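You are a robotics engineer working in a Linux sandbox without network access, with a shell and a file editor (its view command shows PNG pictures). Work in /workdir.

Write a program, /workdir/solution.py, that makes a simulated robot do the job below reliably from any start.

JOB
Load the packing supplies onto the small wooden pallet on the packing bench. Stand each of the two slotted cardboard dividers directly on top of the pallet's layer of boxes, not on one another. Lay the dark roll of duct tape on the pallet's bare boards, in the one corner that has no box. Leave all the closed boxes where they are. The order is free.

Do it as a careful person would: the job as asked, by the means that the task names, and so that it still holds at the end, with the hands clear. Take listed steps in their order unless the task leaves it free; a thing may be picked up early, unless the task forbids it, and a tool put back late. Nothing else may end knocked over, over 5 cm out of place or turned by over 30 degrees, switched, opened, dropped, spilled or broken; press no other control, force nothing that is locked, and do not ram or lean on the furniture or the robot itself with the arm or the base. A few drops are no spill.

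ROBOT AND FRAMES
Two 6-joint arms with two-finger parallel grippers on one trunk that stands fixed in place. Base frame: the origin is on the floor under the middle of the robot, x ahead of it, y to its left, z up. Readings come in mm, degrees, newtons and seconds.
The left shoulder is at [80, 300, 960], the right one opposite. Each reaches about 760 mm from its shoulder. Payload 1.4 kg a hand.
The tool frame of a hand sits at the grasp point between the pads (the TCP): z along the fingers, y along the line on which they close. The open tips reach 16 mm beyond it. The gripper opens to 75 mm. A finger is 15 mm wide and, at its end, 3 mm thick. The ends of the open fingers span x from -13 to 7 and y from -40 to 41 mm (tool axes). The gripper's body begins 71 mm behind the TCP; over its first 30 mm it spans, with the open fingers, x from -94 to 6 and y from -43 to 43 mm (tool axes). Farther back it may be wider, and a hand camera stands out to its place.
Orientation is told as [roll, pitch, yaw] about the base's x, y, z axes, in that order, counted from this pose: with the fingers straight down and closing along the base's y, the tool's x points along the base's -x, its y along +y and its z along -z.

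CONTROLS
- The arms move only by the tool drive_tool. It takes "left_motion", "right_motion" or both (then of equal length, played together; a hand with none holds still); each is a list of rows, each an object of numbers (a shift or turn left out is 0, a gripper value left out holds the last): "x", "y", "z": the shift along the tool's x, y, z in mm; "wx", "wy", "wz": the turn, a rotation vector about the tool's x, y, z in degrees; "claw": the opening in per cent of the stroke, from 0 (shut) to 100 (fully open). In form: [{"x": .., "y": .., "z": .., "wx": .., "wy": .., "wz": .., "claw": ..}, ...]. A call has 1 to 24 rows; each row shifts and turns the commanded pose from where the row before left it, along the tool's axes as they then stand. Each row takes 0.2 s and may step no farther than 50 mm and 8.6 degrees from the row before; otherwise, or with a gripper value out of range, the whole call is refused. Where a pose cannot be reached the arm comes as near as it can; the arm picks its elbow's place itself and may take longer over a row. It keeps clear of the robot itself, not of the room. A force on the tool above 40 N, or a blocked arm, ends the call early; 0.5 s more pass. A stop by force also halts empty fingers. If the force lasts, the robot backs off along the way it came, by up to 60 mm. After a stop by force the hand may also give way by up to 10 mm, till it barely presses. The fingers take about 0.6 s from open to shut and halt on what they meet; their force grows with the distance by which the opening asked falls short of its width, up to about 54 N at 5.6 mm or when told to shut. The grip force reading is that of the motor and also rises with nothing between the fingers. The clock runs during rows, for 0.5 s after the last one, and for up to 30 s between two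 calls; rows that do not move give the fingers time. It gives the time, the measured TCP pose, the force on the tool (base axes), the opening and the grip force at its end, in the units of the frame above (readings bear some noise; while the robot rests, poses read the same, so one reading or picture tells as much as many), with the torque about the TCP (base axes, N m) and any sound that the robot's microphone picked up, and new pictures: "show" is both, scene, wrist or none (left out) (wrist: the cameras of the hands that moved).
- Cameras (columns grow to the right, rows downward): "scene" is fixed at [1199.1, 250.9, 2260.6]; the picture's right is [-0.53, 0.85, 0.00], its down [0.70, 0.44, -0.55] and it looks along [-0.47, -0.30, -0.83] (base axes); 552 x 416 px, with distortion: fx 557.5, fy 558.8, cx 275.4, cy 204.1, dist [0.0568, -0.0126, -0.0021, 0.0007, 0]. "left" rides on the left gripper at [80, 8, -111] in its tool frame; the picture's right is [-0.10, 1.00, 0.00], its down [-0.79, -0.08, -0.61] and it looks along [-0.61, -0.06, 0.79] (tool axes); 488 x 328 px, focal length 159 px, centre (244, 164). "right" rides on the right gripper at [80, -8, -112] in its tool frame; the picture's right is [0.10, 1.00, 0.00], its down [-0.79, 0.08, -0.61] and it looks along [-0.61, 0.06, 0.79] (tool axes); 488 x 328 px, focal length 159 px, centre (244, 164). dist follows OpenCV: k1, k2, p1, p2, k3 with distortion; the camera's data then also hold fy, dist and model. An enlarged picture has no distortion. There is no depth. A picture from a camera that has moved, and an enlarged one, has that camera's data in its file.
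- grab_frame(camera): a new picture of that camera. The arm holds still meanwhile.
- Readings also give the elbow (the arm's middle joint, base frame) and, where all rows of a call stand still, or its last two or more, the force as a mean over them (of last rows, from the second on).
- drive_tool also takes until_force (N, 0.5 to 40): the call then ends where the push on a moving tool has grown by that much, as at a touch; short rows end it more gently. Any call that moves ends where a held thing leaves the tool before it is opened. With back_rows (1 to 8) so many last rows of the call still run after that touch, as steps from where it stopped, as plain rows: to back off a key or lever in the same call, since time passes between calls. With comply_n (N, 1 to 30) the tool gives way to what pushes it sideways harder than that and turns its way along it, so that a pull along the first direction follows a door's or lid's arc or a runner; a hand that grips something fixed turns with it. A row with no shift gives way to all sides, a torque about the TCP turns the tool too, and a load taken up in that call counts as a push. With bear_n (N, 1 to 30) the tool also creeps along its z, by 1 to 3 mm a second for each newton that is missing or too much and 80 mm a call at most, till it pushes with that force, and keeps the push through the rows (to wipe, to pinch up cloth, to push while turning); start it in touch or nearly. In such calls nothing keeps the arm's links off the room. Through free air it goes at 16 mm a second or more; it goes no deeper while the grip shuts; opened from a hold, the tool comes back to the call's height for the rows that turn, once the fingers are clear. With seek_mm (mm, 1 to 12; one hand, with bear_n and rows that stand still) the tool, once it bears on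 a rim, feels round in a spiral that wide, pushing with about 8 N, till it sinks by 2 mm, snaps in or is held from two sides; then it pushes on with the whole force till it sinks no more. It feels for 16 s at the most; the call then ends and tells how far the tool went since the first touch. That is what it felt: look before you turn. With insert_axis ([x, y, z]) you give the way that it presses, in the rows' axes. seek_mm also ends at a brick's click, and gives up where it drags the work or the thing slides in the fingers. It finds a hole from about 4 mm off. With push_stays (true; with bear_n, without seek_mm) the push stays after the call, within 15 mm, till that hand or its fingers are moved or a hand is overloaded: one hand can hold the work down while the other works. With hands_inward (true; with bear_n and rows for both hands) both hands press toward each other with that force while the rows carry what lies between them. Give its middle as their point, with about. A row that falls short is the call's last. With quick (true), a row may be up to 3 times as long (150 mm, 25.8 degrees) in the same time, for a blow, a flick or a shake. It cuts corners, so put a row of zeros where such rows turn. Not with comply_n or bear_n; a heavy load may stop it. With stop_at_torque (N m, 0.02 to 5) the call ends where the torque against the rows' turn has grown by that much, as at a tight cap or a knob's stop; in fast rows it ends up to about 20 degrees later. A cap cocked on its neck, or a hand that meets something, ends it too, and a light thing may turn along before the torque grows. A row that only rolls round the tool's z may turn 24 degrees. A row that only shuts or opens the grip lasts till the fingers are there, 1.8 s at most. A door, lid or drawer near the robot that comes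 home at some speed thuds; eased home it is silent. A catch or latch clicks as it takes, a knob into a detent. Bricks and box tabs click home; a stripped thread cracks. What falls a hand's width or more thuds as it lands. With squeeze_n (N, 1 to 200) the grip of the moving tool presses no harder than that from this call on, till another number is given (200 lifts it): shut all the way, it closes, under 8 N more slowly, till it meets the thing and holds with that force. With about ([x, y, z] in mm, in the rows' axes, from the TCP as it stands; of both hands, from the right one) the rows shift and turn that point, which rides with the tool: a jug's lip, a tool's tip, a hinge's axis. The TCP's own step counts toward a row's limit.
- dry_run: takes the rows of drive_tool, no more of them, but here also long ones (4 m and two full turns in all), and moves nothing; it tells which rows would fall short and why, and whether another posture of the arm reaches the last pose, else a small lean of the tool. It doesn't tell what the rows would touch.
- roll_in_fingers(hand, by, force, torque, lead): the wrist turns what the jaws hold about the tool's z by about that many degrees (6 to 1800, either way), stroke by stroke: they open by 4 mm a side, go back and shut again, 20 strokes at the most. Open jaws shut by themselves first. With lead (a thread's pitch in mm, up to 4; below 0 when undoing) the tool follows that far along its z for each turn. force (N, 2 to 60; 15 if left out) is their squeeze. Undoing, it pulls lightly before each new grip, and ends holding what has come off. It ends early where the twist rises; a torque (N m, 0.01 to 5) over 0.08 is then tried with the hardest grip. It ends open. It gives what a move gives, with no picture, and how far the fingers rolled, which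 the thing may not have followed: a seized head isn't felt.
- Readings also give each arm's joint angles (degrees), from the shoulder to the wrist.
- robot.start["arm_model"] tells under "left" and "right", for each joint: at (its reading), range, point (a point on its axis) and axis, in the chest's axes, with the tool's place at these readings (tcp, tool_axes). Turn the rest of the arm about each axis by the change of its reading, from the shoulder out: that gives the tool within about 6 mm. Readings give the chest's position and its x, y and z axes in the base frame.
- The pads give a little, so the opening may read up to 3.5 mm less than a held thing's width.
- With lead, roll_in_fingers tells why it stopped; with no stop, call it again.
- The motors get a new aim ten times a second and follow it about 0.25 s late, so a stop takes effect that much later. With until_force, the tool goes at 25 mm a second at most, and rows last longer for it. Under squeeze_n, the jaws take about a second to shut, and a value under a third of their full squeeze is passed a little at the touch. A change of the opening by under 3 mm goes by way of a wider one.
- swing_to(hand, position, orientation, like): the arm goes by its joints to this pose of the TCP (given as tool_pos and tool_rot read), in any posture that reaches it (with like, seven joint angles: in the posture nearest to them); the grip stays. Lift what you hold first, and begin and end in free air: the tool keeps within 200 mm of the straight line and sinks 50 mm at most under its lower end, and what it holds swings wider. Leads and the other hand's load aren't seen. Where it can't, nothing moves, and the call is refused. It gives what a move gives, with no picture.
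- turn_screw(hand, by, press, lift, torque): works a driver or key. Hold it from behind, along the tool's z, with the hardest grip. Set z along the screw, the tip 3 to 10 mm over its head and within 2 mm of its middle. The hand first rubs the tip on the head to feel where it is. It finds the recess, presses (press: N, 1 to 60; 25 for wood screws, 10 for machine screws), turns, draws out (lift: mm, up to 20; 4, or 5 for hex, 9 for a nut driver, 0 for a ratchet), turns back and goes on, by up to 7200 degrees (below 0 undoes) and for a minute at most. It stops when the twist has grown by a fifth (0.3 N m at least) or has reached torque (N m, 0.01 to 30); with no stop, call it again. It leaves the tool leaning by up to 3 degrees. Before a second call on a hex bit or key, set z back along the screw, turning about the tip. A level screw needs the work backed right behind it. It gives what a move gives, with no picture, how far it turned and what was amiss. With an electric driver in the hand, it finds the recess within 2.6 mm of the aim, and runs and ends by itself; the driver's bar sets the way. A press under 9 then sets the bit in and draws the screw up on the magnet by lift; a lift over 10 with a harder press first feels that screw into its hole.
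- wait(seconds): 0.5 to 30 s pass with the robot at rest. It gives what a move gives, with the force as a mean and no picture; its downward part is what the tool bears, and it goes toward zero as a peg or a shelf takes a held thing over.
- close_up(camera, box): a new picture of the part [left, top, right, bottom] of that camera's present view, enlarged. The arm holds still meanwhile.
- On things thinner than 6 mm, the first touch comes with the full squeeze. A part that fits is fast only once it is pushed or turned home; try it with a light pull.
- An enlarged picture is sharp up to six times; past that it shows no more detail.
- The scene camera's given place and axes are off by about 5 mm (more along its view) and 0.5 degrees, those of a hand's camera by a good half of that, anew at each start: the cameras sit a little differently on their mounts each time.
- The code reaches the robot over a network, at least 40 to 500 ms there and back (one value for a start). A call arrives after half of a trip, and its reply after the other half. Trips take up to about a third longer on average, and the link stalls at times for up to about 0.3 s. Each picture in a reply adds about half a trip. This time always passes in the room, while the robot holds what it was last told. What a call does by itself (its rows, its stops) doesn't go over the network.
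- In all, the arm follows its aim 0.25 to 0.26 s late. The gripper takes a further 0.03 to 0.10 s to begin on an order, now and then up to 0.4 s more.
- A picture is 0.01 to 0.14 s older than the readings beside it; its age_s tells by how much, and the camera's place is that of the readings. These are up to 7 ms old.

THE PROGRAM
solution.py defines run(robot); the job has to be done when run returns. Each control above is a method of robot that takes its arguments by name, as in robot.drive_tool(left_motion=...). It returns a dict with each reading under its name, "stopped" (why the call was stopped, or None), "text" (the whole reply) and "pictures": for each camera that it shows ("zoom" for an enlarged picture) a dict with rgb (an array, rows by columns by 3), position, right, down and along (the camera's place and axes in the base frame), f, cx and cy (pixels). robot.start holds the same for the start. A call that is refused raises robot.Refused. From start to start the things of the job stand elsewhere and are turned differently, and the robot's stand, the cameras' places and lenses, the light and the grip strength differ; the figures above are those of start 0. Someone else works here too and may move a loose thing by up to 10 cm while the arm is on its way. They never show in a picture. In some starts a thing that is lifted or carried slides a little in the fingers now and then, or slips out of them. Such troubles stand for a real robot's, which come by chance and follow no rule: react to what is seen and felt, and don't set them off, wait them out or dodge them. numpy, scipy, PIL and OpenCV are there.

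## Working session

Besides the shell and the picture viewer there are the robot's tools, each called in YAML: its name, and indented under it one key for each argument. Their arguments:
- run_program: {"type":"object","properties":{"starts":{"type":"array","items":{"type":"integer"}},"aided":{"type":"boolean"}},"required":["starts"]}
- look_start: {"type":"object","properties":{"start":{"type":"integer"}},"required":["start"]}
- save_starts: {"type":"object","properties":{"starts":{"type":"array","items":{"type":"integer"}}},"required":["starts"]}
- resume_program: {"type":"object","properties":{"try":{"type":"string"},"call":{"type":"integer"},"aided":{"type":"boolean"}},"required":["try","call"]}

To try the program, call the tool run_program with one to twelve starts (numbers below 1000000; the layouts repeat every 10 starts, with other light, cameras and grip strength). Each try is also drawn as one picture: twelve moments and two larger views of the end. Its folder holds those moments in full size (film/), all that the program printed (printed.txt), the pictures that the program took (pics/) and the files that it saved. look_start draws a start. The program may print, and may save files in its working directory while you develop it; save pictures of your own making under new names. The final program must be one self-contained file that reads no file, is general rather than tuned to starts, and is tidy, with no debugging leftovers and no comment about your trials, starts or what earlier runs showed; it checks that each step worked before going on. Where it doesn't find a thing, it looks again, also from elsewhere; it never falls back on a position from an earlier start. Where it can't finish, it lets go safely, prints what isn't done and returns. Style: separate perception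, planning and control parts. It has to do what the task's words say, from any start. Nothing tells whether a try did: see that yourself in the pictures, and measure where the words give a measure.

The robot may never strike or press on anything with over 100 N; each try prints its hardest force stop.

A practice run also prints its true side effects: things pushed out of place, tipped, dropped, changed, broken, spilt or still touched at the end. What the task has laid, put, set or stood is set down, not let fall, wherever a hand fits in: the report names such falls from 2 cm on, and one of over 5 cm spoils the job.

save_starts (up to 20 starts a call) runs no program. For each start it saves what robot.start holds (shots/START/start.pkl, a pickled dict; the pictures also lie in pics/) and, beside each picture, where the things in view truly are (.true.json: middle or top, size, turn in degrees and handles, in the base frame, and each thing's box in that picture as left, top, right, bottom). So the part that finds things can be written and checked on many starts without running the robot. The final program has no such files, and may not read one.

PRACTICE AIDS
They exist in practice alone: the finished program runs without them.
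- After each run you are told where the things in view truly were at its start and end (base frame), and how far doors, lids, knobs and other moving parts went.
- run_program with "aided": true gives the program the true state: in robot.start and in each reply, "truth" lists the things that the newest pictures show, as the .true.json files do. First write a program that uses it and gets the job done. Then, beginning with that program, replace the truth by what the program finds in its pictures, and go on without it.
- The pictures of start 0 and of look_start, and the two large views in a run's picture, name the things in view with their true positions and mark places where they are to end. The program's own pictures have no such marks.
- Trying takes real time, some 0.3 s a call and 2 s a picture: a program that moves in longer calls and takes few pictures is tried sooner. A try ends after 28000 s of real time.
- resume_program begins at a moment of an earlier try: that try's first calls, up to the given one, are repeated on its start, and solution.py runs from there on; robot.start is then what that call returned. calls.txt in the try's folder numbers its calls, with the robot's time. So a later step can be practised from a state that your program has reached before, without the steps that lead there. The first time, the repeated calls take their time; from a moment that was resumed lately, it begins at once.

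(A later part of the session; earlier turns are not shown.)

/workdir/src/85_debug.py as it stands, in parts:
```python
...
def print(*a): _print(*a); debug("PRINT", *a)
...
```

```bash
cd /workdir && cat src/50_plan.py src/60_control.py
```

```text
# ======================================================================================
# Planning: grips and places
# ======================================================================================

LIFT = 28.0    # straight up after gripping
HOVER = 32.0   # over a place before setting down


@dataclass
class Grip:
    """A way to hold a thing; the poses are the tool's, in the thing's frame."""
    pose: Pose
    approach: list   # the poses before it; the hand looks from each
    opening: float   # mm while it approaches
    widths: tuple    # least and greatest opening while it holds
    cost: float


def divider_grips():
    """Pinches of a panel's free end, near its top, from the side."""
    ends = [(np.array([side * DIVIDER[0] / 2, cross]), 90 + 90 * side, 0.0)
            for side in (-1, 1) for cross in (-CROSS_PANEL_Y, CROSS_PANEL_Y)]
    ends += [(np.array([0, side * DIVIDER[1] / 2]), -90 * side, 8.0) for side in (-1, 1)]
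    for end, heading, cost in ends:
        ahead = turn(heading * Z) @ X
        for depth, height, extra in ((42, 118, 0), (30, 118, 2), (30, 108, 4)):
            for pitch in range(50, 96, 5):
                pose = Pose(np.array([*end, height]) + depth * ahead, tool_axes(heading, pitch))
                approach = [pose.shifted(-(depth + 85) * ahead + 30 * Z), pose.shifted(-(depth + 32) * ahead)]
                yield Grip(pose, approach, 60.0, (0.2, 5.0), cost + extra + 0.1 * abs(pitch - 75))


def tape_grips(heading):
    """Pinches of the roll's wall at its left or right, one finger dipped into the hole, as steep as reach allows."""
    for pitch in range(30, 84, 2):
        slope = np.radians(pitch)
        dip = min(TAPE_DIP, TAPE_CHORD * np.sin(slope) * np.cos(slope))
        behind, before = dip * np.tan(slope), min(dip / np.tan(slope), 15 * np.cos(slope))
        inner = np.sqrt(HOLE_RADIUS ** 2 - ((behind + before) / 2) ** 2)
        for side in (-1, 1):
            for swing in (0, -8, 8):
                frame = Pose.upright([0, 0, 0], heading + swing)
                lowest = [(behind - before) / 2 + TAPE_FWD, side * (inner + TAPE_RADIUS) / 2, TAPE_HEIGHT - dip]
                pose = frame @ Pose(np.array(lowest), tool_axes(0, pitch)) @ Pose(-FINGER_CORNER, np.eye(3))
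                ahead = frame.R[:, 0]
                approach = [pose.shifted(-75 * ahead + 95 * Z), pose.shifted(-20 * ahead + (dip + 22) * Z),
                            pose.shifted((dip + 6) * Z)]
                yield Grip(pose, approach, 58.0, (12.0, 36.0), 1.5 * pitch + 0.05 * abs(swing) + TAPE_SIDE * side)


FINGER_CORNER = np.array([7.0, 0.0, 16.0])  # the corner of a fingertip that is lowest when the tool leans forward
TAPE_DIP, TAPE_CHORD, TAPE_FWD, TAPE_SIDE = 18.0, 42.0, 0.0, 0.5


def outline(shape, held):
    """Points on a held thing, in the tool frame."""
    return held(np.unique(np.vstack([shape.edges[::2, :3], shape.edges[-1:, 3:6]]), axis=0))


@dataclass
class Move:
    hand: object
    grip: Grip
    place: Pose


class Planner:
    """Chooses the hand, the grip and the place for a thing."""

    def __init__(self, hands, pallet):
        self.hands, self.pallet = hands, pallet
        self.things = []
        self.stands = {}   # what the things were found standing on
        self.side = 1.0    # the end of the pallet at which the supplies wait

    def update(self, things):
        self.things = things
        self.stands.pop("divider", None)
        for thing in things:
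            if self.pallet.holds(thing):
                continue
            self.side = np.sign(self.pallet.pose.local(thing.pose.p)[1])
            raised = thing.pose.p[2] - self.pallet.bench
            if thing.shape is DIVIDER_SHAPE and abs(raised - DIVIDER[2]) < 25:
                self.stands["divider"] = DIVIDER_SHAPE.solids(thing.pose.shifted(-DIVIDER[2] * Z))
            elif thing.shape is TAPE_SHAPE and abs(raised - BOX[2]) < 25 and "tape" not in self.stands:
                x, y, _ = BOX / 2 + [15, 50, 0]
                self.stands["tape"] = [block(Pose(thing.pose.p, self.pallet.pose.R), [-x, -y, -raised], [x, y, 0])]

    def solids(self, hand, without=None):
        """All that a hand has to keep clear of."""
        plate, mast = block(ORIGIN, [-120, -450, 800], [130, 450, 890]), block(ORIGIN, [-50, -30, 800], [10, 30, 2000])
        unsurveyed = block(self.pallet.pose, [-230, self.side * 800, -210], [1200, self.side * 1500, 130])
        return [plate, mast, unsurveyed, *self.pallet.solids(), *(s for stand in self.stands.values() for s in stand),
                *(s for thing in self.things if thing is not without for s in thing.solids()),
                *(other.body() for other in self.hands if other is not hand)]

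    def _grips(self, hand, thing, pose):
        """The grips that a hand can make on a thing in this pose, each with its cost, best first."""
        if thing.shape is TAPE_SHAPE:
            grips = tape_grips(bearing(pose.p - hand.arm.base) - pose.yaw)
            enough, least = 4.0, 2.0
        else:
            grips, enough, least = divider_grips(), 25.0, 3.0
        space, usable = Space(hand.arm, self.solids(hand, thing), 60.0), []
        for grip in grips:
            tool = pose @ grip.pose
            poses = [tool, tool.shifted(LIFT * Z), *(pose @ stage for stage in grip.approach)]
            slack = min(hand.arm.slack(each) for each in poses)
            if slack > least:
                gap = min(space.gaps(each).min() for each in poses)
                if gap > 3:
                    usable.append((grip.cost - 0.4 * min(slack, enough) - 0.3 * min(gap, 20), grip))
        return [grip for _, grip in sorted(usable, key=lambda pair: pair[0])]

    def _layer_places(self, thing):
        """Places for a divider on the boxes, best first; the first divider goes to the far end."""
        placed = [other for other in self.things
                  if other is not thing and other.shape is DIVIDER_SHAPE and self.pallet.holds(other)]
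        places = []
        for yaw in (0, 90, -15, 15, -30, 30, -45, 45):
            for x in range(-100, 101, 20):
                for y in range(-200, 201, 10):
                    pose = self.pallet.pose @ Pose.upright([x, y, 0], yaw)
                    margin = self.pallet.margin_on_layer(pose)
                    points = pose(middles(DIVIDER_SHAPE.top) - 20 * Z)
                    gap = min((solid.distance(points).min() for other in placed for solid in other.solids()), default=99)
                    if margin > 8 and gap > 25:
                        room = 0.0 if placed else -0.15 * self.side * y
                        places.append((min(margin, 26) + 0.4 * min(gap, 70) + room - 0.2 * abs(yaw) - 0.03 * abs(x), pose))
        return [pose for _, pose in sorted(places, key=lambda pair: -pair[0])]

    def _bench_places(self, thing, taker):
        """Places on the bench, beside the pallet, from which another hand can take a thing on."""
        solids = self.solids(taker, thing)
        near = 105 if thing.shape is DIVIDER_SHAPE else 130
        for y in range(390, 640, 30):
            for x in range(-near, 1, 30):
                pose = self.pallet.pose @ Pose.upright([x, self.side * y, self.pallet.bench - self.pallet.top])
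                points = pose(middles(thing.shape.edges) * [1, 1, 0.5] + 40 * Z)
                if min(solid.distance(points).min() for solid in solids) > 25 and self._grips(taker, thing, pose):
                    yield pose

    def goals(self, thing):
        if thing.shape is DIVIDER_SHAPE:
            return self._layer_places(thing)
        return [Pose(self.pallet.corner, self.pallet.pose.R)]

    def place_for(self, hand, thing, held, places):
        """The first of these places, turned as suits the hand, at which it can set down what it holds so."""
        space = Space(hand.arm, self.solids(hand, thing), 50.0)
        period = thing.shape.symmetry
        for place in places:
            options = []
            for yaw in np.arange(0, 360, period or 5):
                pose = place @ Pose.upright([0, 0, 0], yaw)
                tool = pose @ held.inverse()
                poses = [tool, tool.shifted(HOVER * Z)]
                slack = min(hand.arm.slack(each) for each in poses)
                if slack > 6:
                    gap = min(space.gaps(each).min() for each in poses)
                    if gap > 3:
                        askew = abs(wrap(bearing(tool.R[:, 2]) - bearing(tool.p - hand.arm.base)))
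                        options.append((min(slack, 20) + min(gap, 25) - 0.2 * askew, pose))
            if options:
                return max(options, key=lambda pair: pair[0])[1]
        return None

    def plan(self, thing):
        """A move that brings a thing to its goal, else one that hands it toward a better grip, else None."""
        grips = [(hand, self._grips(hand, thing, thing.pose)) for hand in self.hands]
        goals = self.goals(thing)
        for places in (goals[:8], goals[8:400:3], None):
            for hand, usable in grips:
                if places is None and usable:
                    taker = next(other for other in self.hands if other is not hand)
                    places = [pose for pose, _ in zip(self._bench_places(thing, taker), range(6))]
                for grip in usable[:30:3]:
                    place = self.place_for(hand, thing, grip.pose.inverse(), places)
                    if place is not None:
                        return Move(hand, grip, place)
        return None


# ======================================================================================
# Control
# ======================================================================================

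STROKE = 75.0


class Setback(Exception):
    """A step didn't work as meant; the job looks again and goes on from what it sees."""


class Hand:
    """One arm with its gripper. It keeps track of the commanded pose, which the soft joints trail."""

    def __init__(self, robot, side, readings):
        self.robot, self.side, self.readings = robot, side, readings
        self.arm = Arm(robot.start, side)
        self.aim = self.read
        self.lean = np.eye(3)  # turns the tool's axes as read into the true ones

    def _reading(self, name):
        return self.readings[f"{self.side}_{name}"]

    @property
    def read(self):
        spin = Rotation.from_euler("xyz", self._reading("tool_rot"), degrees=True).as_matrix()
        return Pose(np.array(self._reading("tool_pos"), float), spin @ FINGERS_DOWN)

    @property
    def pose(self):
        return Pose(self.read.p, self.lean @ self.read.R)

    @property
    def opening(self):
        return self._reading("opening")

    def body(self):
        return self.arm.body(six(self._reading("joint angles")), self.opening)

    def fingers(self):
        """The parts of the hand that its own camera has in view."""
        balls = self.arm.hand_balls(self.opening)[:-2]
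        return Balls(self.pose(balls[:, :3]), balls[:, 3])

    def as_read(self, pose):
        return Pose(pose.p, self.lean.T @ pose.R)

    def _drive(self, rows, **options):
        reply = self.robot.drive_tool(**{f"{self.side}_motion": rows}, **options)
        self.readings.update(reply)
        if reply["stopped"]:
            self.aim = self.read
            raise Setback(f"the {self.side} hand was stopped: {reply['stopped']}")

    def _steer(self, aim, step):
        """Takes the commanded pose to `aim` along a straight line."""
        poses = [Pose(p, R) for p, R in zip(*straight(self.aim, aim, step, turn_step=max(step / 4, 2.0)))]
        rows = []
        for a, b in zip(poses, poses[1:]):
            values = (*a.local(b.p), *turn_vector(a.R.T @ b.R))
            rows.append(dict(zip(("x", "y", "z", "wx", "wy", "wz"), map(float, values))))
        for first in range(0, len(rows), 24):
            self._drive(rows[first:first + 24])
        self.aim = aim

    def travel(self, route, step=28.0):
        """Passes through poses, given as the readings would tell them, without fine correction."""
        for pose in route:
            self._steer(pose, step)
            if np.linalg.norm(self.read.p - pose.p) > 30:
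                self.aim = self.read
                raise Setback(f"the {self.side} hand fell short of its way")

    def reach(self, pose, within=1.5, tries=4, step=12.0):
        """Goes straight to a true pose and takes up what the joints trail, by 20 mm at most. Gives the miss."""
        target = self.as_read(pose)
        for _ in range(tries):
            lead = self.aim.p - self.read.p
            lead *= min(1.0, 20.0 / max(np.linalg.norm(lead), 1e-6))
            spin = np.clip(turn_vector(self.aim.R @ self.read.R.T), -3, 3)
            aims = (Pose(target.p + share * lead, turn(share * spin) @ target.R) for share in (1, 0.7, 0.4, 0))
            aim = next((aim for aim in aims if self.arm.slack(aim) > 0), None)
            if aim is None:
                raise Setback(f"the {self.side} hand can't reach that far")
            self._steer(aim, step)
            miss = np.linalg.norm(self.read.p - target.p)
            if miss < within:
                break
        return miss

    def press_down(self, depth, step=4.0):
        """Lowers the command by up to `depth`, till the tool no longer follows it. True if it was held up."""
        heights = [self.read.p[2]]
        for _ in range(int(depth / step)):
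            self._steer(self.aim.shifted(-step * Z), step)
            heights.append(self.read.p[2])
            if self.read.p[2] - self.aim.p[2] > 7 and heights[-2] - heights[-1] < 0.6 * step:
                return True
        return False

    def set_opening(self, opening, **options):
        self._drive([{"claw": float(np.clip(100 * opening / STROKE, 0, 100))}], **options)

    def holds(self, widths):
        return widths[0] < self.opening < widths[1] and self._reading("finger_force") > 15
```

```bash
cd /workdir && cat src/70_job.py src/85_debug.py src/90_run.py; cat dev/devlib.py dev/build.sh; ls src dev runs
```

```text
# ======================================================================================
# The job
# ======================================================================================

class Job:
    def __init__(self, robot):
        readings = dict(robot.start)
        self.hands = [Hand(robot, side, readings) for side in ("right", "left")]
        self.eyes = Eyes(robot, self.hands)
        self.pallet = self.planner = None
        self.things = []

    def go(self, hand, goal, solids, load=None):
        """Takes a hand along a clear way to a pose, as the readings would tell it."""
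        route = Space(hand.arm, solids, hand.opening, load).route(hand.read, goal)
        if route is None:
            raise Setback(f"no clear way for the {hand.side} hand")
        debug("route", hand.side, [r.p.round() for r in route])
        hand.travel(route, 28.0 if load is None else 18.0)

    def park(self, hand, swing=50.0):
        """Takes an empty hand up and aside, out of the scene camera's way."""
        heading = swing * np.sign(hand.arm.base[1])
        goal = Pose(hand.arm.base + turn(heading * Z) @ [310, 0, 280], tool_axes(heading, 72))
        if separation(hand.read, goal) > 40:
            anything = [block(ORIGIN, [340, -1500, 0], [1500, 1500, 1190])]
            self.go(hand, goal, self.planner.solids(hand) if self.things else anything)
        hand.lean = np.eye(3)

    def find_pallet(self):
        for swing in (50.0, 75.0, 25.0):
            for hand in self.hands:
                self.park(hand, swing)
            self.pallet = self.eyes.find_pallet()
            if self.pallet:
                break
        else:
            raise Setback("the pallet is not to be seen")
        self.planner = Planner(self.hands, self.pallet)
        hand = min(self.hands, key=lambda hand: np.linalg.norm(hand.arm.base - self.pallet.pose.p))
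        heading = bearing(self.pallet.pose.p - hand.arm.base)
        for reach, pitch in ((290, 58), (330, 55)):
            lookout = Pose(hand.arm.base + turn(heading * Z) @ [reach, 0, 320], tool_axes(heading, pitch))
            self.go(hand, lookout, self.planner.solids(hand))
            if self.eyes.tie_to_hand(self.pallet, hand):
                break
        self.park(hand)
        debug("pallet", self.pallet.pose.p, self.pallet.pose.yaw, self.pallet.shape.free)

    def survey(self):
        for hand in self.hands:
            self.park(hand)
        self.things = self.eyes.survey(self.pallet)
        self.planner.update(self.things)

    def pick(self, thing, hand, grip):
        """Closes in on a thing, looking at it from every stage, grips it and lifts it."""
        hand.set_opening(grip.opening)
        self.go(hand, thing.pose @ grip.approach[0], self.planner.solids(hand))
        cover = self.pallet.boxes()
        passed = []
        try:
            for stage in (*grip.approach, grip.pose):
                if passed:
                    hand.reach(thing.pose @ stage, within=3.0, tries=2)
                passed.append(hand.pose)
                if not self.eyes.follow(hand, thing, cover):
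                    raise Setback(f"the {thing.name} is not where it was")
            for _ in range(3):
                if np.linalg.norm(hand.pose.p - thing.pose(grip.pose.p)) < 2.0:
                    break
                hand.reach(thing.pose @ grip.pose, within=1.2, tries=3, step=6.0)
                if not self.eyes.follow(hand, thing, cover):
                    raise Setback(f"the {thing.name} is not where it was")
            debug_grip(self, hand, thing, grip)
            hand.set_opening(0)
            debug("grip", hand.opening, hand._reading("finger_force"))
            if not hand.holds(grip.widths):
                hand.set_opening(grip.opening)
                raise Setback(f"the fingers missed the {thing.name}")
        except Setback:
            for pose in passed[-2::-1]:
                hand.reach(pose, tries=1)
            raise
        held = hand.pose.inverse() @ thing.pose
        hand.reach(hand.pose.shifted(LIFT * Z), within=5.0, tries=2, step=7.0)
        return self.check_hold(thing, hand, grip, held)

    def check_hold(self, thing, hand, grip, held):
        """How a thing now lies in the fingers, as its pose in the tool frame."""
        if not hand.holds(grip.widths):
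            raise Setback(f"the {thing.name} slipped out")
        fit = self.eyes.sight(hand, thing.shape, hand.pose @ held, shift=5.0, lean=6.0)
        if fit.support > 0.5 and fit.count >= 15:
            held = hand.pose.inverse() @ fit.pose
        debug("held", hand.opening, (hand.pose @ held).tilt)
        return held

    def set_down(self, thing, hand, grip, held, place):
        """Carries a held thing over its place, levels it by the scene camera, lowers it and lets go."""
        solids = self.planner.solids(hand, thing)
        self.go(hand, hand.as_read((place @ held.inverse()).shifted(HOVER * Z)), solids, outline(thing.shape, held))
        cover = [s for other in self.things if other is not thing for s in other.solids()] + self.pallet.boxes()
        error = np.zeros(3)
        for height in (HOVER, 12.0):
            held = self.check_hold(thing, hand, grip, held)
            guess = (hand.pose @ held).shifted(error)
            fit = self.eyes.measure(thing.shape, guess, cover, freedom(5, 4, 3, 4), (36, 10), hand.pose.p)
            debug("hover", fit, guess.p)
            if fit.support > 0.55 and fit.count > 25:
                spin = turn_vector(fit.pose.R @ guess.R.T) * ([1, 1, 1] if thing.shape.symmetry else [1, 1, 0])
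                hand.lean = turn(spin) @ hand.lean
                error = fit.pose.p - (hand.pose @ held).p
            hand.reach((place @ held.inverse()).shifted(min(height - 20, 0) * 0 * Z + (12.0 if height == HOVER else 4.0) * Z - error), within=2.0, tries=3, step=7.0)
        touched = hand.press_down(36.0)
        debug("down", touched, hand.read.p, hand.aim.p, (hand.pose @ held).p + error, place.p)
        debug_truth(self, thing)
        hand.reach(hand.pose, tries=1)
        hand.set_opening(50.0)
        thing.pose = place
        away = hand.pose.p - place(grip.pose.p)
        for stage in grip.approach[:0:-1]:
            hand.reach(Pose(place(stage.p) + away, hand.pose.R), within=6.0, tries=2)

    def next_thing(self):
        waiting = [thing for thing in self.things if not self.pallet.holds(thing)]
        return max(waiting, key=lambda thing: (thing.shape is DIVIDER_SHAPE, thing.pose.p[2]), default=None)

    def work(self):
        self.find_pallet()
        for _ in range(8):
            self.survey()
            thing = self.next_thing()
            if thing is None:
                return
            move = self.planner.plan(thing)
            if move is None:
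                print("no plan")
                return
            debug("plan", thing.name, thing.pose.p, move.hand.side, move.grip.pose.p, "pitch", 180 - move.grip.pose.tilt, move.place.p, move.place.yaw)
            try:
                held = self.pick(thing, move.hand, move.grip)
                self.set_down(thing, move.hand, move.grip, held, move.place)
            except Setback as setback:
                print(setback)
                if move.hand.holds(move.grip.widths):
                    return


import pickle
np.set_printoptions(precision=1, suppress=True)
LOG = []
def fmt(a):
    if isinstance(a, Fit): return f"<{a.pose.p} yaw {a.pose.yaw:.1f} tilt {a.pose.tilt:.1f} s {a.support:.2f} n {a.count}>"
    if isinstance(a, (float, np.floating)): return f"{a:.2f}"
    if isinstance(a, list): return " ".join(fmt(x) for x in a)
    return str(a)
def debug(*a):
    with open("debug.txt", "a") as f: f.write(" ".join(fmt(x) for x in a) + "\n")
_print = print
def print(*a): _print(*a); debug("PRINT", *a)
def overlay(view, items):
    im = view.rgb[:, :, ::-1].copy()
    for shape, pose, col in items:
        e = shape.seen_from(pose.local(view.pose.p)); e = e[view.depth(pose(middles(e))) > 15]
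        for p, q in zip(view.project(pose(e[:, :3])), view.project(pose(e[:, 3:6]))):
            p, q = p + (q - p) * .25, p + (q - p) * .75
            if np.abs([p, q]).max() < 5000: cv2.line(im, tuple((p * 16).astype(int)), tuple((q * 16).astype(int)), col, 1, cv2.LINE_AA, 4)
    return im
def debug_sight(hand, shape, guess, fit, views):
    k = len(LOG); LOG.append(0)
    debug("sight", k, hand.side, fit, "tcp in thing", fit.pose.local(hand.pose.p), "spin", turn_vector(fit.pose.R @ guess.R.T))
    cv2.imwrite(f"sight{k:02d}.png", overlay(views[0], [(shape, guess, (0, 0, 255)), (shape, fit.pose, (0, 255, 0))]))
def debug_truth(job, thing):
    r = job.eyes.robot.close_up(camera="scene", box=View(job.eyes.scene_picture).window(job.hands[1 if thing.name == "tape" else 0].pose.p[None], 60))
    if r.get("truth"): debug("TRUE", [(o["centre"], o["yaw"], o["tilt"]) for o in r["truth"] if thing.name in o["name"]])
def debug_grip(job, hand, thing, grip):
    debug("grip miss", thing.pose.local(hand.pose.p) - grip.pose.p, turn_vector(hand.pose.R @ (thing.pose @ grip.pose).R.T))
    debug_truth(job, thing)


_drive0 = Hand._drive
def _drive1(self, rows, **o):
    try: _drive0(self, rows, **o)
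    finally:
        with open("moves.txt", "a") as f: f.write(f"{self.readings['time_s']} {self.side} n{len(rows)} read {self.read.p} sum {np.sum([[r.get(k,0) for k in 'xyz'] for r in rows],0)} aim0 {self.aim.p} op {self.opening} F {self._reading('contact_force')} q {six(self._reading('joint angles'))} {self.readings['stopped'] or ''} {[k for k in self.readings['text'].split(chr(10)) if ':' not in k or 'sound' in k or 'hear' in k]}\n")
Hand._drive = _drive1


def run(robot):
    Job(robot).work()
import sys,pickle,json,time,glob,os; sys.path.insert(0,'/workdir/dev')
from mont import mont
for f in sorted(glob.glob('/workdir/src/[0-8]*.py')): exec(compile(open(f).read(),f,'exec'))
np.set_printoptions(precision=1,suppress=True)
def start(i): return pickle.load(open(f'/workdir/shots/{i}/start.pkl','rb'))
def truth(i): return json.load(open(f'/workdir/shots/{i}/pics/000_scene.true.json'))['things']
def loadpic(f):
    p=json.load(open(f[:-4]+'.json')); p['rgb']=cv2.imread(f)[:,:,::-1].copy(); return p
def draw(view,items,k=1):
    im=cv2.resize(view.rgb[:,:,::-1],None,fx=k,fy=k,interpolation=cv2.INTER_CUBIC).copy()
    for shape,pose,col in items:
        e=shape.seen_from(pose.local(view.pose.p))
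        e=e[view.depth(pose(middles(e)))>15]
        a=(view.project(pose(e[:,:3]))+.5)*k-.5; b=(view.project(pose(e[:,3:6]))+.5)*k-.5
        for p,q in zip(a,b):
            p,q=p+(q-p)*.25,p+(q-p)*.75
            if np.abs([p,q]).max()<5000: cv2.line(im,tuple((p*16).astype(int)),tuple((q*16).astype(int)),col,1,cv2.LINE_AA,4)
    return im
cd /workdir; cat src/[0-9]*.py > solution.py; python3 -m py_compile solution.py
dev:
base0.py
build.sh
devlib.py
e1.py
e2.py
kin.py
m0.png
m1.png
m2.png
mont.py
t1.py
t2.py
t3.py
t4.py
t5.py
v.png

runs:
002_start0
003_start0
004_start0
005_start0
006_start1
006_start13
006_start2
006_start4
006_start5

src:
10_geometry.py
20_vision.py
30_world.py
40_arm.py
50_plan.py
60_control.py
70_job.py
85_debug.py
90_run.py
```

```bash
cd /workdir && cat runs/006_start13/debug.txt | cut -c1-220 | head -60; echo; head -40 runs/006_start13/moves.txt | cut -c1-260; ls runs/006_start13 runs/006_start13/film; cat runs/006_start13/printed.txt | tail -20
```

```text
route right [ 259. -537. 1240.]
route left [ 263.  419. 1168.] [ 259.  537. 1240.]
route right [ 349. -277. 1280.]
sight 0 right <[ 612.2 -242.1 1090.3] yaw 1.8 tilt 2.8 s 0.95 n 190> tcp in thing [-255.3  -32.   201.1] spin [-0.9 -2.6  2.1]
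route right [ 259. -537. 1240.]
pallet [ 604.5 -248.5 1078.9] -0.32 (-1, 1)
search DividerShape [ 516.9  232.2 1019.5] 0.65 <[ 514.6  232.7 1022.8] yaw -0.2 tilt 0.3 s 0.61 n 81>
search DividerShape [ 559.5  273.3 1017.5] 0.48 <[ 558.1  273.9 1017.3] yaw -90.2 tilt 0.6 s 0.47 n 79>
search TapeShape [735.8 255.4 969.5] 0.95 <[731.2 256.4 977.4] yaw -0.0 tilt 0.2 s 0.84 n 79>
plan tape [731.2 256.4 977.4] left [ -6.8 -44.4  44.8] pitch 64.00 [471.6 -49.8 968.9] -35.32
route left [ 651.  227. 1117.]
PRINT the left hand fell short of its way
route left [ 259.  537. 1240.]
search DividerShape [482.  262.3 868.8] 0.66 <[482.1 262.7 870.4] yaw 14.1 tilt 0.2 s 0.62 n 82>
search TapeShape [736.5 255.4 969.3] 0.77 <[731.6 256.4 977.3] yaw -0.0 tilt 0.2 s 0.68 n 79>
plan divider [482.1 262.7 870.4] right [-40. -41. 118.] pitch 75.00 [ 603.7 -388.5 1078.9] -0.32
route right [ 330.  182. 1018.]
sight 1 right <[471.2 273.5 874.2] yaw 15.6 tilt 2.3 s 0.65 n 118> tcp in thing [-157.7  -51.5  151.3] spin [ 1.8 -1.1  1.5]
sight 2 right <[472.1 265.1 871.1] yaw 15.4 tilt 0.2 s 0.74 n 104> tcp in thing [-115.1  -35.8  118. ] spin [-0.2  0.  -0.2]
sight 3 right <[476.6 264.2 871.8] yaw 14.4 tilt 0.8 s 0.72 n 86> tcp in thing [-41.8 -38.3 118.6] spin [ 0.2 -0.5 -1. ]
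sight 4 right <[474.7 263.5 871.5] yaw 14.8 tilt 0.2 s 0.76 n 90> tcp in thing [-40.1 -40.1 118.1] spin [-0.1  0.   0.4]
grip miss [-0.1  0.9  0.1] [0.3 0.1 0. ]
TRUE ([563.0, 262.0, 1049.0], -65.0, 58) ([485.0, 259.0, 935.0], -75.0, 0)
grip 0.70 50.10
sight 5 right <[472.4 261.3 890. ] yaw 15.6 tilt 1.6 s 0.68 n 85> tcp in thing [-38.9 -40.6 117.1] spin [-0.3  0.1  0.6]
held 0.70 1.56
route right [ 387.  124. 1219.] [ 565. -429. 1228.]
sight 6 right <[ 599.8 -388.1 1107.7] yaw -0.6 tilt 0.6 s 0.75 n 85> tcp in thing [-38.7 -39.6 117. ] spin [0.1 0.1 0.2]
held 0.70 0.61
hover <[ 600.4 -374.1 1110.5] yaw -2.8 tilt 5.0 s 0.81 n 64> [ 599.8 -388.1 1107.7]
sight 7 right <[ 599.4 -398.1 1091.1] yaw -0.2 tilt 1.5 s 0.69 n 84> tcp in thing [-38.4 -39.4 116.4] spin [-0.7  0.9  0.2]
held 0.70 1.49
hover <[ 603.1 -390.8 1090.3] yaw -0.4 tilt 0.4 s 0.84 n 65> [ 600.8 -391.4 1091.4]
down True [ 560.8 -433.7 1200.6] [ 562.4 -432.2 1190.9] [ 606.5 -390.9 1083.5] [ 603.7 -388.5 1078.9]
TRUE ([558.0, 256.0, 948.0], -63.0, 90) ([610.0, -394.0, 1148.0], -90.0, 3)
route right [ 259. -537. 1240.]
route left [ 259.  537. 1240.]
search DividerShape [ 606.6 -391.5 1079.9] 0.80 <[ 605.9 -389.  1082.8] yaw -0.1 tilt 0.4 s 0.85 n 67>
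search TapeShape [736.4 255.5 969.3] 0.94 <[731.2 256.4 978.5] yaw -0.0 tilt 0.2 s 0.84 n 79>
plan tape [731.2 256.4 978.5] left [ -6.8 -44.4  44.8] pitch 64.00 [471.6 -49.8 968.9] -35.32
route left [ 650.  227. 1118.]
PRINT the left hand fell short of its way
route left [ 259.  537. 1240.]
search DividerShape [ 606.3 -391.1 1080.2] 0.80 <[ 605.9 -389.  1082.8] yaw -0.1 tilt 0.4 s 0.85 n 67>
search TapeShape [736.4 255.5 969.3] 0.94 <[731.4 256.4 978.2] yaw -0.0 tilt 0.3 s 0.83 n 79>
plan tape [731.4 256.4 978.2] left [ -6.8 -44.4  44.8] pitch 64.00 [471.6 -49.8 968.9] -35.32
route left [ 650.  227. 1117.]
sight 8 left <[737.3 250.1 973.6] yaw -1.7 tilt 1.4 s 0.77 n 138> tcp in thing [-82.9 -27.7 145.9] spin [-0.6 -1.  -1.7]
sight 9 left <[734.2 253.4 972.9] yaw -1.4 tilt 0.2 s 0.41 n 60> tcp in thing [-25.7 -42.3  81.7] spin [0.  0.3 0.3]
PRINT the tape is not where it was
route left [ 259.  537. 1240.]
search DividerShape [ 606.4 -391.3 1080.1] 0.80 <[ 605.9 -389.  1082.8] yaw -0.1 tilt 0.4 s 0.84 n 67>
search TapeShape [736.4 255.4 969.4] 0.94 <[731.7 256.4 977.3] yaw 0.0 tilt 0.2 s 0.83 n 79>
plan tape [731.7 256.4 977.3] left [ -6.8 -44.4  44.8] pitch 64.00 [471.6 -49.8 968.9] -35.32
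route left [ 651.  227. 1117.]
sight 10 left <[737.2 250.2 973.4] yaw -1.5 tilt 1.3 s 0.77 n 138> tcp in thing [-81.8 -25.9 144.9] spin [-0.6 -1.2 -1.5]
sight 11 left <[734.2 253.2 972.9] yaw -1.4 tilt 0.3 s 0.41 n 58> tcp in thing [-28.1 -42.4  84.4] spin [0.1 0.3 0.1]
PRINT the tape is not where it was
route left [ 259.  537. 1240.]
search DividerShape [ 606.4 -391.2 1080.2] 0.81 <[ 605.9 -389.  1082.8] yaw -0.1 tilt 0.4 s 0.85 n 67>

3.2 right n13 read [ 259.  -536.9 1238.3] sum [-136.4  -77.4 -125.4] aim0 [ 236.8 -463.4 1034.9] op 75.1 F [1.4, -1.9, 4.6] q [-50.3 -26.9  91.1  44.2  89.3  -0.4]  []
5.6 left n8 read [ 262.6  417.8 1164.3] sum [ -20.9  135.3 -115.3] aim0 [ 306.1  300.2 1033.3] op 75.1 F [1.3, -1.3, -1.6] q [-23.4 -22.4  84.5  76.4  99.6   0. ]  []
7.2 left n5 read [ 261.1  536.6 1239.2] sum [-89.8 101.1  22.6] aim0 [ 263.1  418.7 1168.3] op 75.1 F [1.6, 1.2, 4.9] q [-49.2 -26.6  90.8  44.2  90.8  -0.1]  []
14.1 right n10 read [ 349.  -279.1 1280. ] sum [-33.7 262.6 -47.8] aim0 [ 259.2 -537.5 1240. ] op 75.1 F [-2.0, -2.1, -8.6] q [ 4.3 -7.3 49.8 79.  90.4 -0.2]  []
17.4 right n10 read [ 259.1 -534.7 1241. ] sum [  43.4 -264.2   25.9] aim0 [ 349.  -277.3 1280. ] op 75.1 F [1.0, 1.4, 1.1] q [-50.  -27.1  90.9  44.2  89.5  -0.4]  []
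22.5 left n1 read [ 261.   536.7 1238.7] sum [0 0 0] aim0 [ 259.2  537.5 1240. ] op 58.1 F [1.0, -0.4, 1.2] q [-49.3 -26.6  90.9  44.2  90.6   0. ]  []
27.0 left n19 read [ 656.9  232.4 1165.6] sum [  13.6 -410.7  267.6] aim0 [ 259.2  537.5 1240. ] op 57.7 F [-7.9, 1.7, -1.4] q [ 5.3 29.3 53.7 24.6 85.3 -1.4]  []
31.6 left n19 read [ 277.6  538.6 1257.6] sum [  10.1  395.8 -279.1] aim0 [ 656.9  232.4 1165.6] op 58.1 F [0.7, -1.9, -3.0] q [-43.  -18.5  78.   52.2  97.6  -5. ]  []
36.3 right n1 read [ 258.6 -535.6 1240.3] sum [0 0 0] aim0 [ 259.2 -537.5 1240. ] op 59.9 F [-1.5, 0.3, 0.7] q [-49.8 -27.1  91.   44.2  90.   -0.4]  []
41.8 right n24 read [ 319.3   73.9 1049.7] sum [ 241.5  565.5 -120.9] aim0 [ 259.2 -537.5 1240. ] op 59.9 F [-1.2, -2.0, 0.0] q [ 73.   10.9 101.8  13.8 154.   33.9]  []
43.3 right n4 read [ 330.   176.4 1019.2] sum [ 24.6 100.   32.4] aim0 [ 259.2 -537.5 1240. ] op 59.9 F [-1.9, -11.1, -1.6] q [ 74.3  28.7  87.2   2.4 147.5  24.4]  []
45.6 right n5 read [364.9 201.6 987.4] sum [21.5 10.7 50.5] aim0 [ 329.6  182.  1017.7] op 59.9 F [-3.2, -6.6, 0.3] q [ 70.8  36.1  85.4  -9.5 142.2  19.3]  []
46.5 right n1 read [370.3 200.2 988.9] sum [ 0.3 -4.4  3.5] aim0 [368.9 204.  984.6] op 59.9 F [0.2, 3.1, 0.1] q [ 70.1  36.1  85.5 -10.1 141.7  19.2]  []
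49.2 right n7 read [444.1 216.  989.6] sum [-17.8  -5.4  72.9] aim0 [373.4 200.8 983.3] op 59.9 F [-5.6, -9.8, -1.7] q [ 63.4  46.7  67.9  -5.9 136.2  15.6]  []
50.7 right n1 read [445.8 214.5 989.5] sum [ 0.1 -2.8  1.8] aim0 [447.1 215.6 983.6] op 59.9 F [-2.6, -5.4, -0.9] q [ 63.2  46.8  67.8  -5.7 136.3  15.6]  []
53.0 right n1 read [446.6 214.8 988.9] sum [0 0 0] aim0 [449.6 213.4 983. ] op 0.7 F [-0.2, -0.4, 1.7] q [ 63.2  47.1  67.2  -5.2 136.5  15.4]  []
54.6 right n5 read [445.8 212.8 998. ] sum [-27.2   0.4  -6.5] aim0 [449.6 213.4 983. ] op 0.7 F [-1.8, -3.1, -5.4] q [ 63.1  47.   63.9   0.3 136.5  15.3]  []
55.9 right n3 read [ 446.9  214.7 1008.6] sum [-18.7   2.2  -3. ] aim0 [ 449.6  213.4 1011. ] op 0.7 F [-1.9, -4.3, -3.6] q [ 63.1  47.   61.9   1.6 136.4  15.3]  []
66.3 right n13 read [ 386.2  129.  1205.6] sum [-166.5  -60.2 -129.6] aim0 [ 450.4  215.4 1029.9] op 0.7 F [-4.1, -5.6, -6.8] q [ 62.7  21.4  56.8  30.7 126.7  11.1]  []
71.8 right n24 read [ 511.5 -277.7 1217.7] sum [ -17.7 -420.3   12.9] aim0 [ 387.2  124.4 1219.4] op 0.7 F [-2.8, 0.7, -3.4] q [ 0.9 -4.6 85.5 23.9 84.8  0.6]  []
74.3 right n9 read [ 561.7 -428.  1224.8] sum [ -16.4 -152.9   38.1] aim0 [ 387.2  124.4 1219.4] op 0.7 F [-8.1, 3.6, -8.5] q [-20.   11.8  66.7  26.2  71.5  -2.5]  []
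76.5 right n3 read [ 567.9 -436.4 1202.3] sum [16.3 -6.7  5.5] aim0 [ 564.6 -429.  1228.1] op 0.7 F [4.9, -1.4, 3.3] q [-21.1  11.   74.   18.9  68.8  -6.8]  []
77.6 right n2 read [ 563.9 -434.8 1205.5] sum [-4.4  1.6 -5.5] aim0 [ 566.3 -435.6 1210.9] op 0.7 F [6.0, -2.5, 3.5] q [-21.    9.7  75.5  18.   68.9  -7.3]  []
78.5 right n1 read [ 562.3 -434.7 1208.8] sum [-2.   0.1 -0.9] aim0 [ 561.8 -433.8 1216.2] op 0.7 F [5.0, -1.8, 4.2] q [-20.9   9.2  75.7  17.8  69.4  -7.7]  []
80.6 right n2 read [ 563.  -434.5 1201.8] sum [7.  1.9 2.5] aim0 [ 561.3 -433.6 1218.4] op 0.7 F [4.0, -2.2, 2.2] q [-20.8   9.1  77.1  16.9  69.4  -7.7]  []
81.7 right n2 read [ 563.  -434.1 1200.2] sum [3.9 0.2 0.8] aim0 [ 562.4 -432.2 1210.9] op 0.7 F [4.2, -2.6, 3.2] q [-20.8   8.8  77.9  16.1  69.4  -7.7]  []
82.8 right n2 read [ 562.3 -433.8 1200. ] sum [3.9 0.2 0.8] aim0 [ 562.4 -432.2 1206.9] op 0.7 F [4.1, -1.8, 3.6] q [-20.8   8.2  79.4  14.6  69.4  -7.6]  []
83.9 right n2 read [ 561.7 -434.  1200.3] sum [3.9 0.2 0.8] aim0 [ 562.4 -432.2 1202.9] op 0.7 F [3.6, -1.0, 4.3] q [-20.8   7.7  80.4  13.5  69.4  -7.6]  []
85.0 right n2 read [ 561.4 -433.6 1200.5] sum [3.9 0.2 0.8] aim0 [ 562.4 -432.2 1198.9] op 0.7 F [3.3, -1.8, 6.2] q [-20.8   7.2  81.6  12.   69.4  -7.4]  []
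86.1 right n2 read [ 560.8 -433.7 1200.6] sum [3.9 0.2 0.8] aim0 [ 562.4 -432.2 1194.9] op 0.7 F [4.8, -3.3, 7.1] q [-20.9   6.7  82.8  10.6  69.3  -7.3]  []
87.3 right n1 read [ 561.  -433.3 1200.4] sum [0. 0. 0.] aim0 [ 562.4 -432.2 1190.9] op 0.7 F [2.9, -1.3, 5.6] q [-20.8   6.7  82.8  10.6  69.3  -7.3]  []
88.6 right n1 read [ 560.8 -433.2 1194.8] sum [0 0 0] aim0 [ 562.4 -432.2 1190.9] op 50.0 F [1.0, -0.4, 2.7] q [-20.8   6.7  83.7  10.3  69.3  -7.3]  []
90.7 right n7 read [ 490.4 -432.9 1190.1] sum [ 13.9   1.6 -72.7] aim0 [ 562.4 -432.2 1190.9] op 50.0 F [3.2, 0.0, 2.8] q [-25.4  -7.4  98.2  10.8  64.9  -8.2]  []
93.4 right n10 read [ 261.9 -539.1 1234.2] sum [  -5.7 -178.9 -173.9] aim0 [ 488.4 -431.8 1190.9] op 50.0 F [1.0, 0.7, -3.9] q [-50.4 -27.   92.6  42.7  88.8  -0.2]  []
94.3 left n1 read [ 276.7  539.3 1258.8] sum [0. 0. 0.] aim0 [ 259.2  537.5 1240. ] op 58.1 F [-0.5, -1.0, -1.0] q [-43.3 -18.5  77.7  52.3  97.5  -5.1]  []
99.3 left n1 read [ 276.7  539.3 1258.9] sum [0 0 0] aim0 [ 259.2  537.5 1240. ] op 58.1 F [0.0, -0.7, -0.6] q [-43.3 -18.5  77.7  52.3  97.5  -5.1]  []
103.8 left n19 read [ 636.9  226.7 1073.6] sum [  13.6 -410.2  267.4] aim0 [ 259.2  537.5 1240. ] op 58.1 F [-7.2, 0.7, -3.5] q [ 6.1 32.4 57.5 33.9 84.9 -3.7]  []
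108.3 left n19 read [ 267.9  539.6 1240.3] sum [ -17.3  393.  -293.1] aim0 [ 636.9  226.7 1073.6] op 58.1 F [1.5, -0.5, -1.8] q [-48.5 -25.4  90.1  43.5  91.   -0.5]  []
113.2 left n1 read [ 267.4  539.7 1240.5] sum [0 0 0] aim0 [ 259.2  537.5 1240. ] op 58.1 F [0.7, -0.9, -2.9] q [-48.6 -25.4  90.   43.6  90.9  -0.5]  []
117.7 left n19 read [ 650.4  225.9 1117.8] sum [  14.1 -410.4  267.4] aim0 [ 259.2  537.5 1240. ] op 58.1 F [-11.5, 1.3, -7.2] q [ 5.8 31.9 53.7 30.6 84.5 -3. ]  []
runs/006_start13:
calls.txt
debug.txt
film
film.png
moves.txt
pics
printed.txt
sight00.png
sight01.png
sight02.png
sight03.png
sight04.png
sight05.png
sight06.png
sight07.png
sight08.png
sight09.png
sight10.png
sight11.png
sight12.png
sight13.png
sight14.png
sight15.png
sight16.png
sight17.png
solution.py

runs/006_start13/film:
00_0s.png
01_14s.png
02_32s.png
03_53s.png
04_78s.png
05_94s.png
06_104s.png
07_124s.png
08_148s.png
09_168s.png
10_188s.png
11_204s.png
the left hand fell short of its way
the left hand fell short of its way
the tape is not where it was
the tape is not where it was
the tape is not where it was
the tape is not where it was
the tape is not where it was
```

View /workdir/runs/006_start13/film.png

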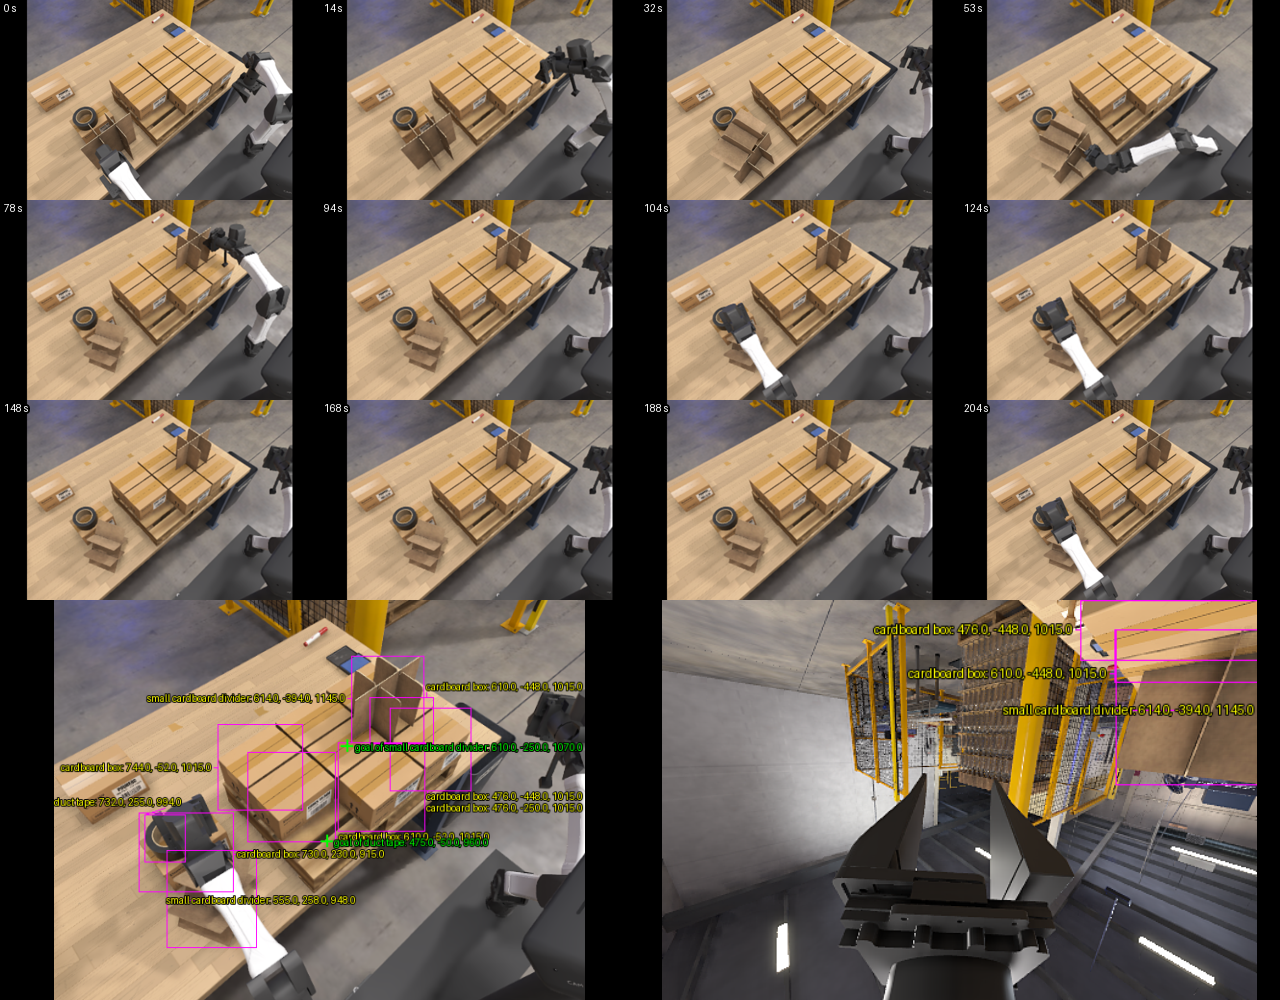

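```bash
cd /workdir && ls runs/006_start13/pics | head -30; cat runs/006_start13/calls.txt | head -24 | cut -c1-150; python3 -c "
import json
for t in json.load(open('shots/13/pics/000_scene.true.json'))['things']: print(t)
"; cat dev/mont.py
```

```text
000_left.json
000_left.png
000_right.json
000_right.png
000_scene.json
000_scene.png
005_scene.json
005_scene.png
006_zoom.json
006_zoom.png
007_zoom.json
007_zoom.png
010_right.json
010_right.png
011_zoom.json
011_zoom.png
013_scene.json
013_scene.png
014_zoom.json
014_zoom.png
015_zoom.json
015_zoom.png
016_zoom.json
016_zoom.png
021_scene.json
021_scene.png
022_zoom.json
022_zoom.png
023_zoom.json
023_zoom.png
1 3.2 s drive_tool
2 5.6 s drive_tool
3 7.2 s drive_tool
4 7.4 s grab_frame
5 11.0 s close_up
6 11.2 s close_up
7 14.1 s drive_tool
8 14.3 s grab_frame
9 14.6 s close_up
10 17.4 s drive_tool
11 17.6 s grab_frame
12 19.2 s close_up
13 19.5 s close_up
14 21.0 s close_up
15 22.5 s drive_tool
16 27.0 s drive_tool
17 31.6 s drive_tool
18 31.7 s grab_frame
19 33.0 s close_up
20 34.5 s close_up
21 36.3 s drive_tool
22 41.8 s drive_tool
23 43.3 s drive_tool
24 43.5 s grab_frame
{'name': 'small cardboard divider', 'centre': [520.0, 230.0, 1085.0], 'size': [246.0, 164.0, 150.0], 'yaw': -90.0, 'tilt': 0, 'foot_top_z': [1010.0, 1160.0], 'box': [110, 233, 222, 335]}
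{'name': 'pallet stack', 'top': [610.0, -250.0, 1070.0], 'size': [600.0, 400.0], 'yaw': -90.0}
{'name': 'small cardboard divider', 'centre': [520.0, 229.0, 935.0], 'size': [246.0, 164.0, 150.0], 'yaw': -90.0, 'tilt': 0, 'foot_top_z': [860.0, 1010.0], 'box': [132, 266, 227, 353]}
{'name': 'duct tape', 'centre': [732.0, 255.0, 994.0], 'size': [115.0, 115.0, 48.0], 'yaw': -14.0, 'tilt': 0, 'foot_top_z': [970.0, 1018.0], 'box': [94, 222, 148, 272]}
{'name': 'free pallet corner', 'top': [475.0, -50.0, 960.0], 'size': [196.0, 132.0], 'yaw': -90.0}
{'name': 'cardboard box', 'centre': [476.0, -448.0, 1015.0], 'size': [190.0, 128.0, 110.0], 'yaw': -90.0, 'tilt': 0, 'foot_top_z': [960.0, 1070.0], 'box': [349, 112, 433, 198]}
{'name': 'cardboard box', 'centre': [476.0, -250.0, 1015.0], 'size': [190.0, 128.0, 110.0], 'yaw': -90.0, 'tilt': 0, 'foot_top_z': [960.0, 1070.0], 'box': [295, 148, 385, 240]}
{'name': 'cardboard box', 'centre': [610.0, -448.0, 1015.0], 'size': [190.0, 128.0, 110.0], 'yaw': -90.0, 'tilt': 0, 'foot_top_z': [960.0, 1070.0], 'box': [314, 87, 394, 149]}
{'name': 'cardboard box', 'centre': [610.0, -250.0, 1015.0], 'size': [190.0, 128.0, 110.0], 'yaw': -91.0, 'tilt': 0, 'foot_top_z': [960.0, 1070.0], 'box': [262, 121, 346, 207]}
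{'name': 'small wooden pallet', 'centre': [610.0, -250.0, 910.0], 'size': [600.0, 400.0, 100.0], 'yaw': -90.0, 'tilt': 0, 'foot_top_z': [860.0, 960.0], 'box': [175, 161, 424, 306]}
{'name': 'cardboard box', 'centre': [730.0, 230.0, 915.0], 'size': [190.0, 128.0, 110.0], 'yaw': -90.0, 'tilt': 0, 'foot_top_z': [860.0, 970.0], 'box': [88, 210, 184, 300]}
import cv2,sys,numpy as np,os
def mont(ims,out,cols=3,scale=1.0,names=None):
    H=max(i.shape[0] for i in ims);W=max(i.shape[1] for i in ims)
    rows=-(-len(ims)//cols); M=np.zeros((rows*H,cols*W,3),np.uint8)
    for k,i in enumerate(ims):
        y,x=k//cols*H,k%cols*W; M[y:y+i.shape[0],x:x+i.shape[1]]=i
        if names: cv2.putText(M,names[k],(x+4,y+16),0,.5,(0,255,255),1)
    if scale!=1: M=cv2.resize(M,None,fx=scale,fy=scale,interpolation=cv2.INTER_AREA if scale<1 else cv2.INTER_CUBIC)
    cv2.imwrite(out,M)
if __name__=='__main__':
    fs=sys.argv[3:]
    mont([cv2.imread(f) for f in fs],'/workdir/dev/v.png',int(sys.argv[1]),float(sys.argv[2]),[f.split('/')[-3][-12:]+' '+os.path.basename(f)[:-4] for f in fs])
```

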